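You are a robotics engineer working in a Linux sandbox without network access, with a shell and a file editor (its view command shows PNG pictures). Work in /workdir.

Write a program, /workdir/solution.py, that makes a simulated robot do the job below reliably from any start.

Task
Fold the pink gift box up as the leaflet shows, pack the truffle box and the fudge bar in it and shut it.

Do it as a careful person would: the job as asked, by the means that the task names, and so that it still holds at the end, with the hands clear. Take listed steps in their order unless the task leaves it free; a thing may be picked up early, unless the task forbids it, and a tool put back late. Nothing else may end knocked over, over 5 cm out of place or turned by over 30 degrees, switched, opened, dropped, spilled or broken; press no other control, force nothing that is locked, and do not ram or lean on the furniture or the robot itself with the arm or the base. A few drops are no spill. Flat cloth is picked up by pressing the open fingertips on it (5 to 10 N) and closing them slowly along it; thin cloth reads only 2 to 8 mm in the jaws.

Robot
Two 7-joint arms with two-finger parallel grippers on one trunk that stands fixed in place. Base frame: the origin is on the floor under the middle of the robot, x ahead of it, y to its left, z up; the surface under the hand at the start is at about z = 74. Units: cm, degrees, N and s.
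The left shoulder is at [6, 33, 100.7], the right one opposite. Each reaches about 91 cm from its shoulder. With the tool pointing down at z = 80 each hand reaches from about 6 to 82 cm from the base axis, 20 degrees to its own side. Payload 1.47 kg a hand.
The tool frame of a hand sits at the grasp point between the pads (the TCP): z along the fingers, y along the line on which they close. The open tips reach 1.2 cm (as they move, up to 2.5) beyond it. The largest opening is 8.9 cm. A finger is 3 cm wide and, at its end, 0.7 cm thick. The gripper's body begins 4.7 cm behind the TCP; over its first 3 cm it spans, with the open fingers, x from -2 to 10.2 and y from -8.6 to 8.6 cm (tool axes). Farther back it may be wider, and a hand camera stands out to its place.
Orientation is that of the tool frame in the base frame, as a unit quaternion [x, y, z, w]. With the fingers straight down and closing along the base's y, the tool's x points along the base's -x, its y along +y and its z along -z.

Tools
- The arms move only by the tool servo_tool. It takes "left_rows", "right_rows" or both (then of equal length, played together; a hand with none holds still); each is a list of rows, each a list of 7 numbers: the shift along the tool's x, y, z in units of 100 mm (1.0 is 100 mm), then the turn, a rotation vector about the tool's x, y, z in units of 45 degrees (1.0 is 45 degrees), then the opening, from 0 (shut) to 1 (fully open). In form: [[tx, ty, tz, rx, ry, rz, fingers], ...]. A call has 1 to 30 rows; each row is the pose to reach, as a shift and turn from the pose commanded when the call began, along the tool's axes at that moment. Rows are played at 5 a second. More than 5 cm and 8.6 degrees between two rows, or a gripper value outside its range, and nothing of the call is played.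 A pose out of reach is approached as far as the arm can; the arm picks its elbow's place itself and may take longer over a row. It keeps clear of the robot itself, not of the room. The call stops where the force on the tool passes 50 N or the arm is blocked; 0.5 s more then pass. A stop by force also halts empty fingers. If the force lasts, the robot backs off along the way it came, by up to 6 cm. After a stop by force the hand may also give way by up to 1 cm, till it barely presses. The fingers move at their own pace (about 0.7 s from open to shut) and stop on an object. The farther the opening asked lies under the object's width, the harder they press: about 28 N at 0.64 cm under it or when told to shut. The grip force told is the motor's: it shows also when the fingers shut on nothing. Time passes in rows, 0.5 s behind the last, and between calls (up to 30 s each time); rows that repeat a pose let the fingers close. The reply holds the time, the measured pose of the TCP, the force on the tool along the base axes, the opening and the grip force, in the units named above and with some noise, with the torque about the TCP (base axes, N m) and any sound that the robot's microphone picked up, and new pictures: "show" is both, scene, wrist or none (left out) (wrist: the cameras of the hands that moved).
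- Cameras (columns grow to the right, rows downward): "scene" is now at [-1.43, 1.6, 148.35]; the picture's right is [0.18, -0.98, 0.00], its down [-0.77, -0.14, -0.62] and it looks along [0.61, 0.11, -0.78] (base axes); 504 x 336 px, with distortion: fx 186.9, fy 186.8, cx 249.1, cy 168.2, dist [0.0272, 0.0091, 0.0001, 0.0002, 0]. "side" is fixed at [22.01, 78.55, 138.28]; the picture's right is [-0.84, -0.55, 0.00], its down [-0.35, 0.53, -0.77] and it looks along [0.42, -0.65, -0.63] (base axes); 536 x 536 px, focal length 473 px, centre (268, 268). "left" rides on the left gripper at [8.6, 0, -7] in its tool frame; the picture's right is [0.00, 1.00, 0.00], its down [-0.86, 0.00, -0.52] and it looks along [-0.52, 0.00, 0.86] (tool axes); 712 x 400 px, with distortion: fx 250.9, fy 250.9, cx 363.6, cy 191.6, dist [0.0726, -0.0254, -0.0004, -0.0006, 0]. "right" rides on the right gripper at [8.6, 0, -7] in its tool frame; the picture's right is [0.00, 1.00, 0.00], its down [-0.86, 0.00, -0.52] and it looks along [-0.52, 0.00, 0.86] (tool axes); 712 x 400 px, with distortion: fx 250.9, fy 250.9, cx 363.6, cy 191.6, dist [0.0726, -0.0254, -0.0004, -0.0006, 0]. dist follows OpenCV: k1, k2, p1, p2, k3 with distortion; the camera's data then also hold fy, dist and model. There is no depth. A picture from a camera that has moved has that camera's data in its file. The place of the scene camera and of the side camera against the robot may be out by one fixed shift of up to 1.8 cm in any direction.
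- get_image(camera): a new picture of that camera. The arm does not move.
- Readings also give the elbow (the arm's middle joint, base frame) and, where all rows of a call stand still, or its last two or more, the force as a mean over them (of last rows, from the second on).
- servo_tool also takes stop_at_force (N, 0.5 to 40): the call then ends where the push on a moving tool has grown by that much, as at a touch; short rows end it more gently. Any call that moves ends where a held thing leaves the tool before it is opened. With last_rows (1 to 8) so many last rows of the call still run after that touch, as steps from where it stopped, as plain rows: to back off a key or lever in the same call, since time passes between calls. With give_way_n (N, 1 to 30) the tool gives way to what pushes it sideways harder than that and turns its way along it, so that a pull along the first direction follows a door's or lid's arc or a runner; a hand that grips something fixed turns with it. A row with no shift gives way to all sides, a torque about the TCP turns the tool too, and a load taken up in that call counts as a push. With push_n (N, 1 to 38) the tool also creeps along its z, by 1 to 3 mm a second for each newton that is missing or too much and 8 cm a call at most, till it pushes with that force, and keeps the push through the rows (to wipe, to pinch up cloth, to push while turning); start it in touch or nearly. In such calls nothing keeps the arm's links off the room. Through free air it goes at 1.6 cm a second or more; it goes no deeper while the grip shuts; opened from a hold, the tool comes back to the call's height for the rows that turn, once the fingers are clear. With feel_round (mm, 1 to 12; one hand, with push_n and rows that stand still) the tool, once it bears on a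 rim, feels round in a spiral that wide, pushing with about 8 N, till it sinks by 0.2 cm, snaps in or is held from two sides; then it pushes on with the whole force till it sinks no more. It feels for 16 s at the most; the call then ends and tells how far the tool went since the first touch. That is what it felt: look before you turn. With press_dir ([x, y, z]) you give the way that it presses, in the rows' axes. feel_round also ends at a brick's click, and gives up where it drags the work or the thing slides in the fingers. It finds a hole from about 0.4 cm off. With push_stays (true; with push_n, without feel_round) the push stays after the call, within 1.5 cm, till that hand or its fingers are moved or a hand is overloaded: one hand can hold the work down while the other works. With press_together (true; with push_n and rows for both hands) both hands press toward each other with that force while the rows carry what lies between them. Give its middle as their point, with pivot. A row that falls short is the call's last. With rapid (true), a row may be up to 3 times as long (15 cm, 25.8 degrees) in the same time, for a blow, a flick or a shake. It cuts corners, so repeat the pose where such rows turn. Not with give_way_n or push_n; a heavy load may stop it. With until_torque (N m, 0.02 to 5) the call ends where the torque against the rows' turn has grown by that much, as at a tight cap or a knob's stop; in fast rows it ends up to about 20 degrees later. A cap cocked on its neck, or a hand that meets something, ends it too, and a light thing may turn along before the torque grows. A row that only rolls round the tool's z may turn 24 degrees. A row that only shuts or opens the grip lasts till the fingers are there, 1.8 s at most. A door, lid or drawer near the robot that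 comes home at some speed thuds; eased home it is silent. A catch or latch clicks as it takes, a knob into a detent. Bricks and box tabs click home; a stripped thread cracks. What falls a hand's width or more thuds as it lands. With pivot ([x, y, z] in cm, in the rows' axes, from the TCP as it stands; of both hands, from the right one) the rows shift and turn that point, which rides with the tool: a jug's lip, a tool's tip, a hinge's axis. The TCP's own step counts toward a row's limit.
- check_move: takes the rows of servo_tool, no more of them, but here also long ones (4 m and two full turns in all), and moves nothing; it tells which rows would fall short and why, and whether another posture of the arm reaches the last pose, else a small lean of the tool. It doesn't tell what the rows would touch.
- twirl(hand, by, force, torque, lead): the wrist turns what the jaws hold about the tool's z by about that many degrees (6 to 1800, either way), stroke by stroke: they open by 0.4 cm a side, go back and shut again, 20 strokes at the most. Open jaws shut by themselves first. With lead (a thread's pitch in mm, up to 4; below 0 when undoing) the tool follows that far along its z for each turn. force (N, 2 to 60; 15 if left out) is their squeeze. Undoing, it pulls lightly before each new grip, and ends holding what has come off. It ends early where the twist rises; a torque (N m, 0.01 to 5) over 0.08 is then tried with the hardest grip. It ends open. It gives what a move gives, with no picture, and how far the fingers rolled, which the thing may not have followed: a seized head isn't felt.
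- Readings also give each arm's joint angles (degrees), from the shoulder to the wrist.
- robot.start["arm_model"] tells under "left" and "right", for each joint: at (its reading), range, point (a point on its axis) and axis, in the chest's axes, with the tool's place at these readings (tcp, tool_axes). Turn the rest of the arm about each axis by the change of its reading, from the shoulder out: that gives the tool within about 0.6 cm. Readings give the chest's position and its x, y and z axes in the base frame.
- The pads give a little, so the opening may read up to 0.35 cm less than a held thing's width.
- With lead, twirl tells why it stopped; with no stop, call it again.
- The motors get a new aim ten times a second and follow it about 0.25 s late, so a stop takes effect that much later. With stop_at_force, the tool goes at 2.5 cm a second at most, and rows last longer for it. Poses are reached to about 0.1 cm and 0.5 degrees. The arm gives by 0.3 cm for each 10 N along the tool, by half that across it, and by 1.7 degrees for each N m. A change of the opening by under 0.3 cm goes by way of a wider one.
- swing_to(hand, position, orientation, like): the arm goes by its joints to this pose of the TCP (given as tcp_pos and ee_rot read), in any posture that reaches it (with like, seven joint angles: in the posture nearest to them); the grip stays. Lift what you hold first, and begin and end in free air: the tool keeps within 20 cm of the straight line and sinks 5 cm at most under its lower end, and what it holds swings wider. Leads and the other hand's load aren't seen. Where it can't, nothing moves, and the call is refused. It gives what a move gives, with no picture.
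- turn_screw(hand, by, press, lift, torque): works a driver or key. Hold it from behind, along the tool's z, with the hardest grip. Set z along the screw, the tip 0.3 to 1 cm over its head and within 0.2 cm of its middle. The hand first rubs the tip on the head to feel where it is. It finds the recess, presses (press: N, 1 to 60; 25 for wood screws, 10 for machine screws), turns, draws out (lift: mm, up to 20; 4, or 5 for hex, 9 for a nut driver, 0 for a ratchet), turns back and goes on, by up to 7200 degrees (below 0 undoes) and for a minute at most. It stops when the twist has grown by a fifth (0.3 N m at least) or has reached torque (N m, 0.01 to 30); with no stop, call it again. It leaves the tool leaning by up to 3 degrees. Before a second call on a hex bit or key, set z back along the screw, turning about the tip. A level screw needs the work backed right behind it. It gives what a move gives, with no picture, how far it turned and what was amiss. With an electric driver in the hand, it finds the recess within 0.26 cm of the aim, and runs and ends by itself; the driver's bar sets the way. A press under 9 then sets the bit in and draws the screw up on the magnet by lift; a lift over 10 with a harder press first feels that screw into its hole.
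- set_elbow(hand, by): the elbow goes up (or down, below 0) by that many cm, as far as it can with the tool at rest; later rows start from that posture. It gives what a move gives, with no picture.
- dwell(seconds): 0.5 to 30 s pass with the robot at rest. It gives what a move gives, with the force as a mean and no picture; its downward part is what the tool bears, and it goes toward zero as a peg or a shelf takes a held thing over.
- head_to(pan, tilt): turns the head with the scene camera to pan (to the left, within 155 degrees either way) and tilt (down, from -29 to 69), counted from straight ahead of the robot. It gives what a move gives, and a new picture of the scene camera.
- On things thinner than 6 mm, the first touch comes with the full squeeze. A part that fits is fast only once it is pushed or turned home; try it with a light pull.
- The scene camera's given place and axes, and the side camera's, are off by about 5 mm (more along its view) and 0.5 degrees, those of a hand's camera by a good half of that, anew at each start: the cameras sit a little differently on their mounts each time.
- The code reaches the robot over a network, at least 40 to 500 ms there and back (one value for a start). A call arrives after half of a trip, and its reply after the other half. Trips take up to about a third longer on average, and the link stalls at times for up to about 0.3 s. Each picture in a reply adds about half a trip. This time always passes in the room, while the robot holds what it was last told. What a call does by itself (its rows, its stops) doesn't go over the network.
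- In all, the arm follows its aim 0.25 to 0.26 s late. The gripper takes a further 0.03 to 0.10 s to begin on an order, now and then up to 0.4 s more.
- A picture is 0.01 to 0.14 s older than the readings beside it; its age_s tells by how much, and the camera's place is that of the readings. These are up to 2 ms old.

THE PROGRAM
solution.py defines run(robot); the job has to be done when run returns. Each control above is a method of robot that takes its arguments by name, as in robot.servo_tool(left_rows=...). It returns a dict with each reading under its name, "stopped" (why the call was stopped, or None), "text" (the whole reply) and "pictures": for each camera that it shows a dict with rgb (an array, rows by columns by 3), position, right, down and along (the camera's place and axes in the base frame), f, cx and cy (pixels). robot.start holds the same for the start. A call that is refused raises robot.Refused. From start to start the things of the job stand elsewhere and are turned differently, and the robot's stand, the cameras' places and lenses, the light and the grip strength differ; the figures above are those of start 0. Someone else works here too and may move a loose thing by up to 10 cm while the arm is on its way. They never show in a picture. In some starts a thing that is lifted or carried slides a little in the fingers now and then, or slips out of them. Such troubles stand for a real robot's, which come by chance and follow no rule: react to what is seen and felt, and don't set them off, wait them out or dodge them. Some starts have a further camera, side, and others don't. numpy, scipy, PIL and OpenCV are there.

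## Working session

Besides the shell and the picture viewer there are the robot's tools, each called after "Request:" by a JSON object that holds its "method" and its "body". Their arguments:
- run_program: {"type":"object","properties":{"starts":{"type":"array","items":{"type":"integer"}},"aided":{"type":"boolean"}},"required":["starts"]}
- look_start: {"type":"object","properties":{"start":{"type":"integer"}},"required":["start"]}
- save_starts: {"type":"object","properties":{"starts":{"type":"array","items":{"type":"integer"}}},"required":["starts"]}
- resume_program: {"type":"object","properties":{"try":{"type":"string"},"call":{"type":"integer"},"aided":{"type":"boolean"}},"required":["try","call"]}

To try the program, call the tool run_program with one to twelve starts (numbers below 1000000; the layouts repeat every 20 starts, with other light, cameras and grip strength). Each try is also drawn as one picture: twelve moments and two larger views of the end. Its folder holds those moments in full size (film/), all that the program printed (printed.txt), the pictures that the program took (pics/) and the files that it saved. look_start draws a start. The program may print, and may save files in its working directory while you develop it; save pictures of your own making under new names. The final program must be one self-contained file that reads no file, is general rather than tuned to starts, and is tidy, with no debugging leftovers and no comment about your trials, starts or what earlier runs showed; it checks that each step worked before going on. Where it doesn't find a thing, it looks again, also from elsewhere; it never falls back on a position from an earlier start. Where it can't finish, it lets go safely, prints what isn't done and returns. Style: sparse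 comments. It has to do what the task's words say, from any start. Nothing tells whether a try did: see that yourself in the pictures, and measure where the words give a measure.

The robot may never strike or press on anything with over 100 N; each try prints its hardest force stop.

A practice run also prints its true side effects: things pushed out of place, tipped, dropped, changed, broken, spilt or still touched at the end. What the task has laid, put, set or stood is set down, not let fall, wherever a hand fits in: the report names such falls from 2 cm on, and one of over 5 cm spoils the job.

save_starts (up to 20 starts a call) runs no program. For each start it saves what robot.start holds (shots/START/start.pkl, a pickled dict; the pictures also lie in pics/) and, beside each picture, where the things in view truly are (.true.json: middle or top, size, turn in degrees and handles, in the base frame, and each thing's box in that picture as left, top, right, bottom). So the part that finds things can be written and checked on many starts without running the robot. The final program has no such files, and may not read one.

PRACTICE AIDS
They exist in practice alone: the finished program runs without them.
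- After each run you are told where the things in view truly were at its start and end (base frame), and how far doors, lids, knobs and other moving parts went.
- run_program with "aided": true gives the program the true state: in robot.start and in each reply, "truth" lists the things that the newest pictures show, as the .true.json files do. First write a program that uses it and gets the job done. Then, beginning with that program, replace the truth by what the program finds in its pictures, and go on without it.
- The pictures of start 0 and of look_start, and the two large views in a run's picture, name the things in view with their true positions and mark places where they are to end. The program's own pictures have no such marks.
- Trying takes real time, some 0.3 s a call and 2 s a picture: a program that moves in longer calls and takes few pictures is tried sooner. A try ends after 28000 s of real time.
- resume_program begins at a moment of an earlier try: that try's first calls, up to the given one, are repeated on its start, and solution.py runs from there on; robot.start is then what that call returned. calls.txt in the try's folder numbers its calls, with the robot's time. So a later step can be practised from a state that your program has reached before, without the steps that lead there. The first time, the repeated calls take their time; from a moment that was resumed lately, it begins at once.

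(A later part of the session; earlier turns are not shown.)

```bash
cd /workdir/dev; ./lg 1 190
```

```text
== 060_start9/
1 [56.3 15.1] {'front': 62, 'back': 18} [ 0.3 -0.8  0.7]
3 [56.3 15. ] {'front': 62, 'back': 95, 'lid': 10} [ 0.4  0.5 -0.2]
5 [56.3 15. ] {'front': 62, 'back': 39} [ 0.3 -0.5  0.3]
7 [56.3 15. ] {'front': 62, 'back': 39} [ 0.  -0.8  0.5]
9 [56.3 15. ] {'front': 62, 'back': 90, 'lid': 5} [-0.5  1.1  0.5]
11 [56.3 14.8] {'front': 62, 'back': 137, 'lid': 8, 'Lbe': -3, 'Rbe': -3} [0.21 2.98 1.48]
13 [56.3 14.8] {'front': 62, 'back': 66} [-0.4  0.8 -0.1]
```

```bash
cd /workdir/dev && ./mk && wc -l *.py | tail -50 && cat mk build.sh
```

```text
   143 dry.py
   227 eyes.py
   147 geom.py
    74 grips.py
    85 kin.py
   150 lid.py
    61 main.py
    38 mimic.py
   142 motion.py
   171 pack.py
    17 pic.py
   201 sides.py
    15 t10.py
    20 t11.py
    10 t12.py
    16 t13.py
    21 t14.py
    11 t15.py
    14 t16.py
    13 t17.py
     9 t18.py
    16 t19.py
    14 t20.py
    12 t21.py
    15 t22.py
    29 t23.py
    16 t24.py
    11 t25.py
    18 t26.py
     9 t27.py
    18 t3.py
    17 t4.py
    24 t5.py
    17 t6.py
    17 t7.py
    50 t8.py
    19 t9.py
   111 table.py
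    25 tools.py
    14 vt.py
   226 walls.py
   159 work.py
    32 x1.py
    93 x2.py
    24 x3.py
    18 x4.py
    38 x5.py
    26 x6.py
    17 x7.py
  2942 total
#!/bin/bash
cd /workdir/dev; printf "\n\nUNTIL = ${1:-99}\n" > /tmp/until.py
./build.sh base.py kin.py motion.py geom.py eyes.py table.py work.py grips.py walls.py sides.py pack.py lid.py main.py aid.py x2.py /tmp/until.py $2
#!/bin/bash
cd /workdir/dev; cat "$@" > ../solution.py; python3 -c "import ast;ast.parse(open('/workdir/solution.py').read())"
```

```bash
cd /workdir/dev && cat main.py work.py
```

```text
TRIES = 4


class Step:
    """A part of the job, how to tell that it is done, and the shapes that it may leave the box in."""

    def __init__(self, words, act, done, *shapes):
        self.words, self.act, self.done, self.shapes = words, act, done, shapes


def both_sides(box, *parts):
    return min(box[f"{side} {part}"] for side in HANDS for part in parts)


STEPS = [Step("finding the flat box", survey, lambda job: job.table is not None),
         Step("folding the front wall up", raise_front, lambda job: job.box["front"] > 77 - 3 * job.tries, sweep("front")),
         Step("folding the back wall up", raise_back, lambda job: job.box["back"] > 55, sweep("back")),
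         Step("folding the ears in", fold_ears, lambda job: both_sides(job.box, "front ear", "back ear") > 60),
         Step("folding the side walls up", raise_sides, lambda job: both_sides(job.box, "outer") > 30, *map(flap_shapes, HANDS)),
         *[Step(f"rolling the {side} wall in", partial(roll_side, side=side), lambda job, side=side: side + " inner" in job.settled,
                sweep("back"), flap_shapes(side)) for side in ("right", "left")],
         *[Step(f"packing the {name}", partial(pack, name=name), lambda job, name=name: name in job.packed) for name in SWEETS],
         Step("shutting the lid", close_up, lambda job: is_shut(job.box), LID_SHAPES, sweep("left wing"), sweep("right wing"))]


def draw_back(job):
    """Let go, and take the hands away from the box."""
    for hand in HANDS:
        job.arms.resync(hand)
    job.arms.go({hand: [q.but(w=max(q.w, job.arms.width(hand) + 2))] * 3 for hand, q in job.arms.aim.items()})
    for hand, (back, up) in product(HANDS if job.table else (), ((5, 5), (0, 9))):
        with suppress(Stop):
            if not job.parked(hand):
                job.park(hand, back, up)


def attempt(job, step):
    for tries in range(TRIES):
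        job.tries = tries
        try:
            if tries and job.table:
                job.see({}, *step.shapes, cameras=list(job.mounts))
            if not step.done(job):
                step.act(job)
            if step.done(job):
                return True
            print(f"{step.words}: it did not work")
        except (Stop, job.robot.Refused) as trouble:
            print(f"{step.words}: {trouble}")
            draw_back(job)
    return False


def run(robot):
    job = Job(robot)
    for k, step in enumerate(STEPS):
        if not attempt(job, step):
            return print("Not done:", ", ".join(rest.words for rest in STEPS[k:]))
    print("The box is folded, packed and shut.")


JOINT_GIVE = np.array([3e-6, 2e-5, 8e-6, 8e-6, 5e-5, 3e-5, 5e-5])
OTHER = {"left": "right", "right": "left"}
MIDDLE = np.array([0.0, 5.5, 0.0])
TABLE_HEIGHT = 74.0


class Job:
    """The arms, the cameras and what is known of the box. Poses given to its methods are in the box's frame."""

    def __init__(self, robot):
        self.robot, self.arms = robot, Arms(robot)
        self.mounts = {name: np.zeros(6) for name in (*HANDS, "scene")}
        self.casts = {name: np.zeros(2) for name in self.mounts}
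        self.box, self.table, self.settled, self.packed, self.tries = None, None, set(), {}, 0

    def view(self, name):
        view = View(name, self.robot.get_image(camera=name)["pictures"][name], self.mounts[name], self.casts[name])
        view.overlook([shape for hand in HANDS for shape in hand_shapes(self.arms.pose(hand))]
                      + [self.box.at(list(product((u - 2.6, u + 2.6), (-6, 6), (CARD, CARD + SWEET[2])))) for u in self.packed.values()])
        return view

    def refit(self, views, box):
        return fit(views, box, {name: 4.0 for name in box.angles if name not in self.settled})

    def read(self, views, box, changed, shapes):
        judge = Judge(views, box)
        box = scanned = self.refit(views, box.folded(**changed))
        for guesses in (*shapes, *map(sweep, changed)):
            scanned = judge.scan(scanned, guesses)
        if scanned.angles != box.angles:
            box = max(box, self.refit(views, scanned), key=judge.score)
        return box, judge.trusts(box)

    def see(self, changed={}, *shapes, cameras=HANDS, reach=(12, 24)):
        """Find the box anew, with the creases that were changed and the other shapes it may have; returns how far it had moved."""
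        old, views = self.box, [self.view(name) for name in cameras]
        box, sure = self.read(views, old, changed, shapes)
        if not sure:
            views += [self.view(name) for name in self.mounts if name not in cameras]
            judge = Judge(views, old)
            found = self.read(views, search(views, old.folded(**changed), *reach, 1.5), changed, shapes)[0]
            box = max(box, found, key=judge.score)
            if not judge.trusts(box):
                box = max(box, self.read(views, find_box(views, box), changed, shapes)[0], key=judge.score)
                if not judge.trusts(box, 0.1):
                    raise Stop("the box is not to be seen as it should be")
        self.box = box
        return np.linalg.norm(box.o - old.o) + abs(wrapped(box.yaw - old.yaw)) / 4

    def move(self, hand, path, **options):
        self.move_both({hand: [path] if isinstance(path, Pose) else path}, **options)

    def move_both(self, paths, **options):
        self.arms.must({hand: [self.box.pose(q) for q in path] for hand, path in paths.items()}, **options)

    def here(self, hand):
        aim = self.arms.aim[hand]
        return Pose(self.box.local(aim.p), self.box.R.T @ aim.R, aim.w)

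    def prepare(self, hand, path):
        """With the hand at its lookout, get the arm ready for a path and for the way back."""
        if self.parked(hand):
            way = [self.box.pose(q) for q in (path[0].back(5), *path, path[-1].back(5))]
            self.arms.prepare(hand, way, [way[-1].but(p=self.lookout(hand).p)])

    def way(self, a, b):
        """From one pose in the room to another, over the lid if that stands in between."""
        rim = self.box.at(outline(self.box))
        gaps = np.linalg.norm(np.linspace(a.p, b.p, 12)[:, None] - rim[rim[:, 2] > self.box.o[2] + 13], axis=-1).min(1, initial=99)
        over = [q.but(p=[*q.p[:2], rim[:, 2].max() + 9]) for q in (a, b)]
        return over * bool(gaps.min() < min(7, gaps[0] - 2, gaps[-1] - 2)) + [b, b]

    def hover(self, hand, pose, back=6.0, up=5.0):
        self.arms.must({hand: self.way(self.arms.aim[hand], self.box.pose(pose.back(back).moved(up * UP)))}, cm=4.8, deg=8.4)

    def approach(self, aim, back=6.0, up=5.0):
        """Hover short of the poses that aim gives for the box, until the box is seen to stay where it is."""
        for _ in range(3):
            for hand, pose in aim(self.box).items():
                self.hover(hand, pose, back, up)
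            if self.see() < 1.5:
                return aim(self.box)
        raise Stop("the box does not stay in its place")

    def lookout(self, hand):
        """A pose on the hand's own side, clear of the box, from which its camera sees the box."""
        side = -SIGN[hand]
        x, y, z = self.box.o
        far = Pose([np.clip(x - 4, 36, 52), y + 26 * side, z + 22], leaning([0, side], 55), MAX_OPEN)
        near = Pose(far.p - [0, 5 * side, 0], leaning([0, side], 35), MAX_OPEN)
        return far.towards(near, min(1, self.table.overreach(far.p, far.R[:, 2]) / 11))

    def park(self, hand, back=6.0, up=5.0):
        q, goal = self.arms.aim[hand], self.lookout(hand)
        if np.linalg.norm(self.box.at(outline(self.box)) - q.p, axis=1).min() > 12:
            back = up = 0.0
        q = q.back(back)
        end = goal if angle_between(q.R, goal.R) < 68 else goal.but(R=q.R)
        self.arms.go({hand: [q, q.moved(up * UP), *self.way(q.moved(up * UP), end)]}, cm=4.8, deg=8.4)
        if np.linalg.norm(self.arms.aim[hand].p - goal.p) > 12:
            raise Stop(f"the {hand} hand could not be drawn back")
        if angle_between(self.arms.aim[hand].R, goal.R) > 1 or self.arms.awkward(hand, goal, 35):
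            self.arms.swing(hand, goal)

    def parked(self, hand):
        return np.linalg.norm(self.arms.aim[hand].p - self.lookout(hand).p) < 4

    def park_both(self):
        for hand in HANDS:
            if not self.parked(hand):
                self.park(hand)

    def give(self, hand):
        jacobian = self.arms.chain[hand].forward(np.radians(self.arms.joints(hand)))[2][:3]
        return (jacobian * JOINT_GIVE) @ jacobian.T

    def press(self, hands, force):
        """Bear straight down, making up for the way the arms give."""
        arms, felt = self.arms, {h: np.zeros(3) for h in hands}
        for _ in range(4):
            arms.must({h: [arms.aim[h].moved(-0.85 * self.give(h) @ (force * UP - felt[h]))] * 5 for h in hands})
            felt = {h: arms.force(h) for h in hands}
            if all(abs(f[2] - force) < 0.15 * force + 0.5 and np.linalg.norm(f[:2]) < 0.1 * force + 0.7 for f in felt.values()):
                break

    @contextmanager
    def holding_down(self, hand, pose, force=18.0):
        self.move(hand, [pose.moved([0, 0, 1.5]), pose.moved([0, 0, 0.4]), pose, pose])
        rest = self.arms.aim[hand]
        self.press([hand], force)
        yield
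        self.arms.must({hand: [rest, rest, rest.moved(0.5 * UP), rest.moved(2 * UP)]})


def survey(job):
    """Find the blank, learn from it how the cameras sit, and map the table."""
    arms, job.box = job.arms, Box(0, 0, TABLE_HEIGHT, 0)
    views = [View(name, job.robot.start["pictures"][name], cast=job.casts[name]) for name in job.mounts]
    calibrate(job, views)
    table = Table(views, job.box, arms.chain)
    for k, (dx, dy, height, turn, lean) in enumerate(((-6, 15, 18, 125, 0), (-4, 26, 21, 70, 50), (0, 15, 16, 20, 20))):
        poses = {}
        for hand in HANDS:
            side, shoulder = -SIGN[hand], arms.chain[hand].shoulder * [1, 1, 0]
            out = (job.box.at(MIDDLE) + [dx, side * dy, 0] - shoulder) * [1, 1, 0]
            p, R = shoulder + unit(out) * np.clip(np.linalg.norm(out), 38, 60), leaning(-rot(UP, -side * turn) @ out, lean)
            poses[hand] = Pose(p + [0, -min(table.overreach(p, R[:, 2]), 12), TABLE_HEIGHT + height], R, MAX_OPEN)
            if k == 0:
                arms.swing(hand, poses[hand])
        if k > 0:
            arms.go({hand: [pose] * 4 for hand, pose in poses.items()}, cm=4.8, deg=8.4)
        views += [job.view(name) for name in (job.mounts if k == 1 else HANDS)]
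    calibrate(job, views)
    job.box = fit(views, job.box, {}, job.mounts, (9, 6, 4, 3, 2, 2, 2, 2))
    if not Judge(views, job.box).trusts(job.box):
        raise Stop("the flat box was not found")
    job.table = Table(views, job.box, arms.chain)
```

```bash
cd /workdir/dev && cat grips.py walls.py
```

```text
def astride(box, name, side, u, lean, w=0.0):
    """Fingers on both sides of an upright panel, leaning along it toward one side."""
    crease, end = box.crease(name, (u, PANELS[name][1][1])), np.array([SIGN[side], 0, 0])
    up, (cos, sin) = crease.along(box[name]), (np.cos(np.radians(lean)), np.sin(np.radians(lean)))
    return finger_at(crease.at(box[name], 3.4 if name == "front" else 9.0), frame(-up * cos - end * sin, x=up * sin - end * cos)).but(w=w)


class Grip:
    """One hand's hold on the front wall or the lid."""

    def __init__(self, hand, name, u, lean, side=None):
        self.hand, self.name, self.u, self.lean, self.side = hand, name, u, lean, side or hand

    def pose(self, box, w=0.0):
        return astride(box, self.name, self.side, self.u, self.lean, w)

    def take(self, job, **angles):
        q = job.approach(lambda box: {self.hand: self.pose(box, 4.0 if self.name == "front" else 7.0)}, 7.5, 2)[self.hand]
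        job.move(self.hand, [q.back(7.5), q, q] + [q.but(w=0)] * 3, cm=2.5)
        if not 0.1 < job.arms.width(self.hand) < 0.8:
            raise Stop(f"the {self.hand} hand missed the card")
        self.set(job, **angles)

    def set(self, job, **angles):
        """Bring the held panels to these angles and bear on them a little."""
        way = [job.box.folded(**{k: job.box[k] * (1 - s) + a * s for k, a in angles.items()}) for s in (0.25, 0.5, 0.75, 1, 1, 1)]
        job.move(self.hand, [self.pose(b).moved(-0.12 * UP) for b in way], cm=1.5, deg=4)
        job.box = way[-1]

    def leave(self, job):
        job.move(self.hand, [job.here(self.hand).but(w=4.5)] * 3)
        job.park(self.hand, 8, 3)


FRONT_GRIP = {hand: Grip(hand, "front", 5 * SIGN[hand], 35) for hand in HANDS}
LID_GRIP = Grip("left", "lid", -8.8, 84)
CARRY_GRIPS = [Grip(hand, "front", u, lean) for hand, u, lean in product(HANDS, (4, -4), (0, 20))]


def plan_carry(job, goal, grips):
    """The grip and the way, clear of other things, that bring the box farthest toward its goal."""
    box, table, best = job.box.folded(front=88), job.table, (np.inf,)
    rim, base, held = outline(box), flat(PANELS["base"][3]), [grip.pose(box) for grip in grips]
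    for dx, dy in product((0, -5), (0, 4, 8, 12, 17)):
        way = [Box(*(box.o + s * (goal.o - box.o) + np.array([dx, dy, 0]) * np.sin(np.pi * s)), box.yaw + s * wrapped(goal.yaw - box.yaw), box.angles)
               for s in np.linspace(0, 1, 13)]
        room, foot = table.room(np.array([b.at(rim) for b in way])), np.array([b.at(base)[:, 0].min() for b in way])
        lack = 5 * np.maximum(0, min(2.5, room[0], room[-1]) - room) + 2 * np.maximum(0, min(table.edge, foot[0]) - foot)
        for grip, q in zip(grips, held):
            strain = [table.strain(grip.hand, b.at(q.p)[None], b.R @ q.R[:, 2])[0] for b in way]
            worst = np.maximum.accumulate(lack + strain) + 0.03 * np.hypot(dx, dy) + 0.2 * (grip.u < 0) + 0.5 * (grip.hand == "left")
            best = min(best, *((worst[n] + (12 - n) / 2 + np.linalg.norm(way[n].o - goal.o) / 4, grip, way[:n + 1]) for n in (12, 9, 6, 4)), key=lambda c: c[0])
    return best[1:]


def bring(job, stage, slack=1.0):
    """Slide the box by its front wall to a good place for the next work."""
    for _ in range(3):
        goal, worse = job.table.best_place(stage, job.box)
        if worse < slack:
            return
        rest, grip = job.box["front"], plan_carry(job, goal, CARRY_GRIPS)[0]
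        grip.take(job, front=88)
        way, q = plan_carry(job, goal, [grip])[1], job.here(grip.hand)
        if job.arms.go({grip.hand: [b.pose(q.moved(0.25 * UP)) for b in way] + [way[-1].pose(q)] * 2}, cm=2, deg=4):
            job.box = way[-1]
        grip.leave(job)
        job.box = job.box.folded(front=rest)
        job.park_both()
        job.see(reach=(12, 45))
    if job.table.best_place(stage, job.box)[1] > 8:
        raise Stop("the box could not be slid to where the hands can work on it")


SCOOP_OPEN = 4.5
BLANK = Box(0, 0, 0, 0)
RIM = flat(np.concatenate([np.linspace(a, b, 5) for *_, shape in PANELS.values() for a, b in zip(shape, np.roll(shape, 1, 0))]))
DRAG_PAIRS = [((-14, 0), (14, 0)), ((-13.5, 9.6), (13.5, -9.6)), ((-13.5, -9.6), (13.5, 9.6)), ((0, 28.5), (0, -9.5)),
              ((-12.3, 20.5), (13.5, -9.6)), ((12.3, 20.5), (-13.5, -9.6))]


def standing(u, v, R):
    """Closed fingers with their lowest edge on the flat card at (u, v)."""
    return finger_at([u, v, CARD], R, x=-PAD_HALF)


def ramp(crease, deg, length, pitch, depth, over=0.0, roll=0.0, yaw=0.0, finger=0, gap=SCOOP_OPEN):
    """The fingers' narrow side against a flap's free edge, reaching past it by depth."""
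    R = leaning(crease.out, 0)
    y = R[:, 1]
    R = rot(np.cross(UP, crease.out), pitch) @ rot(np.cross(crease.out, y), yaw) @ rot(np.cross(y, UP), roll) @ R
    side = finger * (gap / 2 + PAD_THICK)
    edge = crease.at(deg, length - over) - crease.along(deg + 90) * CARD / 2
    return finger_at(edge + side * y, R, gap, x=PAD_HALF, y=side, up=depth)


def scoop(crease, length, top, lift, over, more, gap):
    """One finger lifts the edge by friction, the other gets below it and takes it up like a ramp."""
    def deg(height):
        return np.degrees(np.arcsin(height / length))

    roll = np.degrees(np.arcsin(lift / (gap + 2 * PAD_THICK)))
    path = [ramp(crease, 0, length, -1.5, 0, o, -1.5, 4, 1, gap) for o in (-1.0, -0.3, 0, over / 2, over)]
    path += [ramp(crease, deg(s * lift), length, -1.5, 0, over + 0.6 * s * more, s * (roll + 1.5) - 1.5, 4, 1, gap) for s in (0.35, 0.7, 1)]
    path += [ramp(crease, deg(lift), length, 0, 0, over + 0.8 * more, roll, 0, 1, gap)]
    for s in (0, 0.2, 0.4, 0.6, 0.8, 1):
        path.append(ramp(crease, deg(lift + 2.2 * s), length, 35 * s, lift, over * (1 - 0.4 * s) + more * (1 - s), roll * (1 - s), -4, -1, gap))
    for a in steps(deg(lift + 2.2), 55, min(6.0, 100 / length))[1:]:
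        s = (a - deg(lift + 2.2)) / (55 - deg(lift + 2.2))
        path.append(ramp(crease, a, length, 35, lift + 0.6 * s, 0.6 * over * (1 - s), 0, -4 * (1 - s), -1, gap))
    R = leaning(crease.out, 35)
    for a in steps(55, top, min(8.0, 140 / length))[1:]:
        path.append(finger_at(crease.at(a, length - lift - 0.5) - crease.along(a + 90) * CARD / 2, R, gap, x=PAD_HALF))
    return path


def front_scoop(tries=0):
    crease = BLANK.crease("front")
    path = scoop(crease, WALL, 75, 1.1, 0.55 + 0.15 * tries, 0.4, SCOOP_OPEN)
    return path, [ramp(crease, a, WALL, 35, depth) for a, depth in ((55, 1.5), (42, 1.5), (32, 1.0), (32, -1.5))]


def front_path():
    """The front wall pushed far over, since it springs half way back; where its ears scrape on the side flaps, slowly and straight down."""
    crease = BLANK.crease("front")

    def over(a):
        point = crease.at(a, np.interp(a, [60, 100, 130, 150, 172], [5.0, 5.6, 5.35, 4.5, 4.05])) - crease.along(a + 90) * CARD / 2
        return finger_at(point, leaning([0, -1], np.interp(a, [60, 110], [35, 3])), SCOOP_OPEN, x=PAD_HALF)

    under = [ramp(crease, a, WALL, 35, depth) for a, depth in ((30, -1), (30, 1), (40, 1.3), (50, 1.3))]
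    return under + [over(a) for a in np.r_[steps(60, 130), steps(134, 172, 4)]], [*map(over, steps(160, 75, 15)), over(75).moved([0, -4, 3])]


def back_path(now):
    """The lid lifted by its edge to make room, then pushed over from near the back wall. No finger slides across the tuck flap's crease."""
    crease, length = BLANK.crease("back", (-3.5, HALF_V)), TUCK_END - HALF_V

    def push(a, r, lean):
        return pushing(crease, a, r, leaning([0, 1], lean), SCOOP_OPEN)

    def over(a):
        return push(a, np.interp(a, [75, 125], [16.8, 10]), np.interp(a, [80, 130], [59, 30]))

    start = [ramp(crease, min(now - 8, 27), length, 35, depth) for depth in (-1, 1.6)]
    lift = [ramp(crease, a, length, 35, 2.2) for a in steps(min(now - 4, 31), 55, 5)] + [push(a, 22.4 + a / 250, 35) for a in steps(60, 102, 6)]
    lower = [push(a, 22.6, 35) for a in steps(94, 60, 9)] + [push(51, 22.6, 41), push(42, 22.6, 47), push(34, 22, 52), push(33, 19.5, 57)]
    return start + lift + lower + [over(a) for a in steps(33, 141, 6)], [*map(over, steps(130, 60, 10)), over(60).moved([0, 6, 0])]


BACK_HOLD = standing(2, HALF_V + 1.8, leaning([0, 1], 55))
FLAP_HOLD = standing(-21, 1, leaning([-0.3, -1], 35))
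TIP_GRIP = Grip("right", "front", -4, 22, "left")


def tipped(deg):
    """The hand on the front wall, with the base tipped up about the back wall's crease."""
    q, o, R = TIP_GRIP.pose(BLANK.folded(front=88 - 0.85 * deg)), BLANK.crease("back").o, rot([-1, 0, 0], deg)
    return Pose(o + R @ (q.p - o), R @ q.R, 0)


def back_stage():
    poses = [("right", tipped(0)), ("right", tipped(56)), ("right", FLAP_HOLD), ("left", BACK_HOLD), ("left", back_path(21)[0][0])]
    return Stage((51, 14, 0), (0, -10, -20), BLANK.folded(front=80), poses, [(-21, 1)])


def front_stage(job):
    later = job.table.best_place(back_stage(), job.box)[0]
    poses = [("right", front_scoop()[0][0]), ("right", front_path()[0][-1]), ("left", standing(-4.5, 4, leaning([0, 1], 45)))]
    return Stage((*later.o[:2], later.yaw), (0, -10, -20, -30), BLANK, poses, [(-12, -13), (-12, 13)])


def drag_lean(chain, hand, tips):
    """The hand leans to its own side, and toward the robot where its fingertips are far off."""
    far = np.linalg.norm((tips - chain.shoulder)[:, :2], axis=1).max()
    return leaning([-min(np.interp(far, [50, 64, 75], [0, 0.6, 2]), np.interp(tips[:, 0].min(), [32, 45, 55], [0, 0.6, 2])), -0.8 * SIGN[hand]], 28)


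def plan_drag(job, goal):
    """The pair of panels and the way that bring the flat blank nearest to its goal in one stroke."""
    box, table, best = job.box, job.table, (np.inf, None, None)
    need = wrapped(goal.yaw - box.yaw)
    need += np.clip(0.6 * need, -15, 15)
    for pair in DRAG_PAIRS + [p[::-1] for p in DRAG_PAIRS]:
        d = box.R @ flat(np.subtract(*pair), 0)
        line = np.degrees(np.arctan2(d[1], d[0]))
        if not 35 <= line <= 145:
            continue
        for share, dx, dy, bulge in product((1, 0.6), (0, -4, 3), (0, 6, 12), (0, 6, 12)):
            turn = share * np.clip(need, 33 - line, 147 - line)
            end, way = goal.at(MIDDLE) + [dx, dy, 0], []
            for k in np.linspace(0, 1, 13):
                centre = box.at(MIDDLE) * (1 - k) + end * k + np.array([dx / 2, bulge, 0]) * np.sin(np.pi * k)
                way.append(Box(*(centre - rot(UP, box.yaw + k * turn) @ MIDDLE), box.yaw + k * turn))
            room = table.room(np.array([b.at(RIM) for b in way]))
            cost = abs(need - turn) / 4 + np.hypot(dx, dy) / (1 + abs(need) / 60) + 0.1 * bulge + 10 * max(0, min(2.5, room[0]) - room.min())
            for hand, point in zip(HANDS, pair):
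                tips = np.array([b.at(flat(point)) for b in way])
                along = drag_lean(job.arms.chain[hand], hand, tips)[:, 2]
                cost += 30 * max(0, table.edge + 3 - tips[:, 0].min()) + 2 * table.strain(hand, tips + 10 * UP, along).max()
            best = min(best, (cost, pair, way), key=lambda c: c[0])
    return best[1:]


def drag(job, pair, way):
    arms = job.arms
    lean = {h: drag_lean(arms.chain[h], h, np.array([b.at(flat(p)) for b in way])) for h, p in zip(HANDS, pair)}

    def poses(box, z=0.0):
        return {h: finger_at(box.at(flat(p, CARD + z)), lean[h], x=-PAD_HALF) for h, p in zip(HANDS, pair)}

    above = poses(way[0], 8)
    if not arms.go(above, cm=4.8, deg=8.4) or any(arms.awkward(h, above[h], 60) for h in HANDS):
        for h in sorted(HANDS, key=lambda h: SIGN[h] * (above[h].p - arms.aim[h].p)[1]):
            arms.swing(h, above[h])
    arms.must({h: [poses(way[0], z)[h] for z in (1.5, 0.5, 0, 0)] for h in HANDS})
    job.press(HANDS, 7.0)
    sunk = {h: arms.aim[h].p - q.p for h, q in poses(way[0]).items()}
    arms.go({h: [poses(b)[h].moved(sunk[h]) for b in way + way[-1:] * 2] for h in HANDS}, cm=1.5)
    job.box = way[8]
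    arms.must({h: [arms.aim[h].moved(z * UP - sunk[h]) for z in (0, 0.5, 6)] for h in HANDS})
    arms.go({h: [arms.aim[h].moved(8 * UP)] * 2 for h in HANDS})
    job.see(cameras=["left", "scene"], reach=(12, 45))


def place_blank(job):
    stage = front_stage(job)
    for _ in range(9):
        goal, worse = job.table.best_place(stage, job.box)
        pair, way = plan_drag(job, goal) if worse > 1.5 else (None, None)
        if pair is None:
            break
        drag(job, pair, way)
    if worse > 8:
        raise Stop("the blank could not be slid to where the hands can work on it")


def scoop_front(job):
    path, back, hold = *front_scoop(job.tries), standing(0, 0.5, leaning(job.box.R[1], 40))
    job.prepare("right", path + back + sum(front_path(), []))
    job.approach(lambda box: {"left": hold, "right": path[0]})
    with job.holding_down("left", hold):
        job.see()
        job.move("right", [path[0].moved(UP)])
        job.move("right", path + path[-1:] * 3)
        job.move("right", back, cm=2)


def raise_front(job):
    path, back = front_path()
    if job.box["front"] < 22:
        place_blank(job)
        job.park_both()
        scoop_front(job)
    else:
        job.approach(lambda box: {"left": standing(-4.5, 4, leaning(box.R[1], 45)), "right": path[0]})
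    with job.holding_down("left", standing(-4.5, 4, leaning(job.box.R[1], 45))):
        job.see({"front": 33})
        if job.box["front"] < 22:
            raise Stop("the front wall stayed flat")
        job.move("right", path + path[-1:] * 3)
        job.move("right", back)
    job.park_both()
    job.see({"front": 82, "left front ear": -32, "right front ear": -32})


def break_back(job):
    """Lifting the lid could bend the lid's own crease, so the base is tipped up against the back wall held down."""
    rest, off = job.box["front"], tipped(25).but(w=4.5)
    away, (path, back) = [off] * 3 + [off.moved([0, -1, 7])], back_path(21)
    job.prepare("right", [tipped(a) for a in (0, 56, 25)] + away + [FLAP_HOLD.back(6).moved(11 * UP), FLAP_HOLD])
    job.prepare("left", [BACK_HOLD, BACK_HOLD.moved(8 * UP), path[0].moved(7 * UP), *path, *back])
    TIP_GRIP.take(job, front=88)
    job.hover("left", BACK_HOLD)
    with job.holding_down("left", BACK_HOLD, 17):
        job.move("right", [tipped(a) for a in np.r_[steps(0, 56, 4), 56, 56, steps(56, 25, 6)]] + away)
    job.move("left", [BACK_HOLD.moved([0, 6, 8]), path[0].moved(7 * UP)])
    job.box = job.box.folded(front=rest - 4)
    # The lid's weight keeps the base tipped up until the hand comes down on it.
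    job.hover("right", FLAP_HOLD, 6, 11)


def raise_back(job):
    bring(job, back_stage())
    if job.box["back"] < 13:
        break_back(job)
    else:
        job.approach(lambda box: {"right": FLAP_HOLD, "left": back_path(box["back"])[0][0]}, 0, 7)
    with job.holding_down("right", FLAP_HOLD, 16):
        job.see({"back": 21})
        if job.box["back"] < 13:
            raise Stop("the back wall stayed flat")
        path, back = back_path(job.box["back"])
        job.move("left", path + path[-1:] * 3)
        job.move("left", back)
    job.park_both()
    job.box = job.box.folded(lid=0)
    job.see({"back": 66})
```

```bash
cd /workdir/dev && time (OMP_NUM_THREADS=1 python3 dry.py 9 6 2 2>&1 | tail -40 > /tmp/d1.txt & OMP_NUM_THREADS=1 python3 dry.py 1 5 10 2>&1 | tail -40 > /tmp/d2.txt; wait); cat /tmp/d1.txt /tmp/d2.txt | cut -c1-220
```

```text
== 9 edge 33 wall 84 t=633 calls 223 0(57,33,-53) 1(51,22,-13) 2(56,15,0) 3(43,32,-90) 7(53,18,-80)
   47 raise_back: r step j7 26 [49, 31, 17, 115, 112, -2, -125]
   51 raise_back: r sig 1.0 [41, 29, 26, 118, 101, -5, -115]
   78 fold_ears: l limit j7 [-28, 8, 1, 144, 72, 43, -138]
   103 raise_sides: NEAR r:marble slab 1.0
   104 raise_sides: NEAR r:marble slab 0.9
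   119 roll_side: r sig 1.3 [120, 53, -64, 112, 58, 17, 35]
   123 latch<roll_side: NEAR r:body 0.8
   124 park<roll_side: NEAR r:body -0.3
== 6 edge 38 wall 85 t=667 calls 236 0(63,29,25) 1(55,17,4) 2(61,17,0) 3(50,14,-90) 7(51,13,-75)
== 2 edge 38 wall 74 t=657 calls 232 0(57,12,-64) 1(57,6,-10) 2(61,0,-10) 3(48,18,-90) 7(51,13,-75)
   prepare pick_up<pack right 82.1 -> 39.3 [-9, -26, 18, 164, 20, 13, -12]
   183 put_in<put_in<pack: r sig 0.5 [103, 41, -59, 115, 41, 24, 8]
== 1 edge 27 wall 73 t=680 calls 240 0(48,18,-156) 1(46,11,-13) 2(51,11,0) 3(50,14,-90) 7(51,13,-75)
   35 park<park_both<raise_front: swing wide right off 26 sink 21
   63 park<park_both<raise_back: NEAR r:body 1.4
== 5 edge 38 wall 86 t=649 calls 229 0(58,23,-91) 1(57,13,-13) 2(61,14,0) 3(48,24,-90) 7(51,13,-75)
   46 raise_back: r sig 1.2 [34, 34, 28, 116, 88, -4, -109]
   50 raise_back: r sig 1.2 [38, 30, 23, 119, 78, -1, -97]
   53 hover<approach<take<bring<fold_ear: l miss 2.3/0.0 [37, 49, -14, 58, 0, 79, 27]
   106 raise_sides: NEAR r:marble slab 0.1
   107 raise_sides: NEAR r:marble slab 0.0
   122 roll_side: r sig 1.1 [66, 33, -4, 97, 128, -26, -68]
== 10 edge 39 wall 83 t=642 calls 226 0(54,20,-84) 1(58,11,-13) 2(62,13,0) 3(49,18,-90) 7(52,12,-75)
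   106 raise_sides: NEAR r:marble slab 1.4
   107 raise_sides: NEAR r:marble slab 1.3
real	1m42.166s
user	3m17.318s
sys	0m1.386s
```

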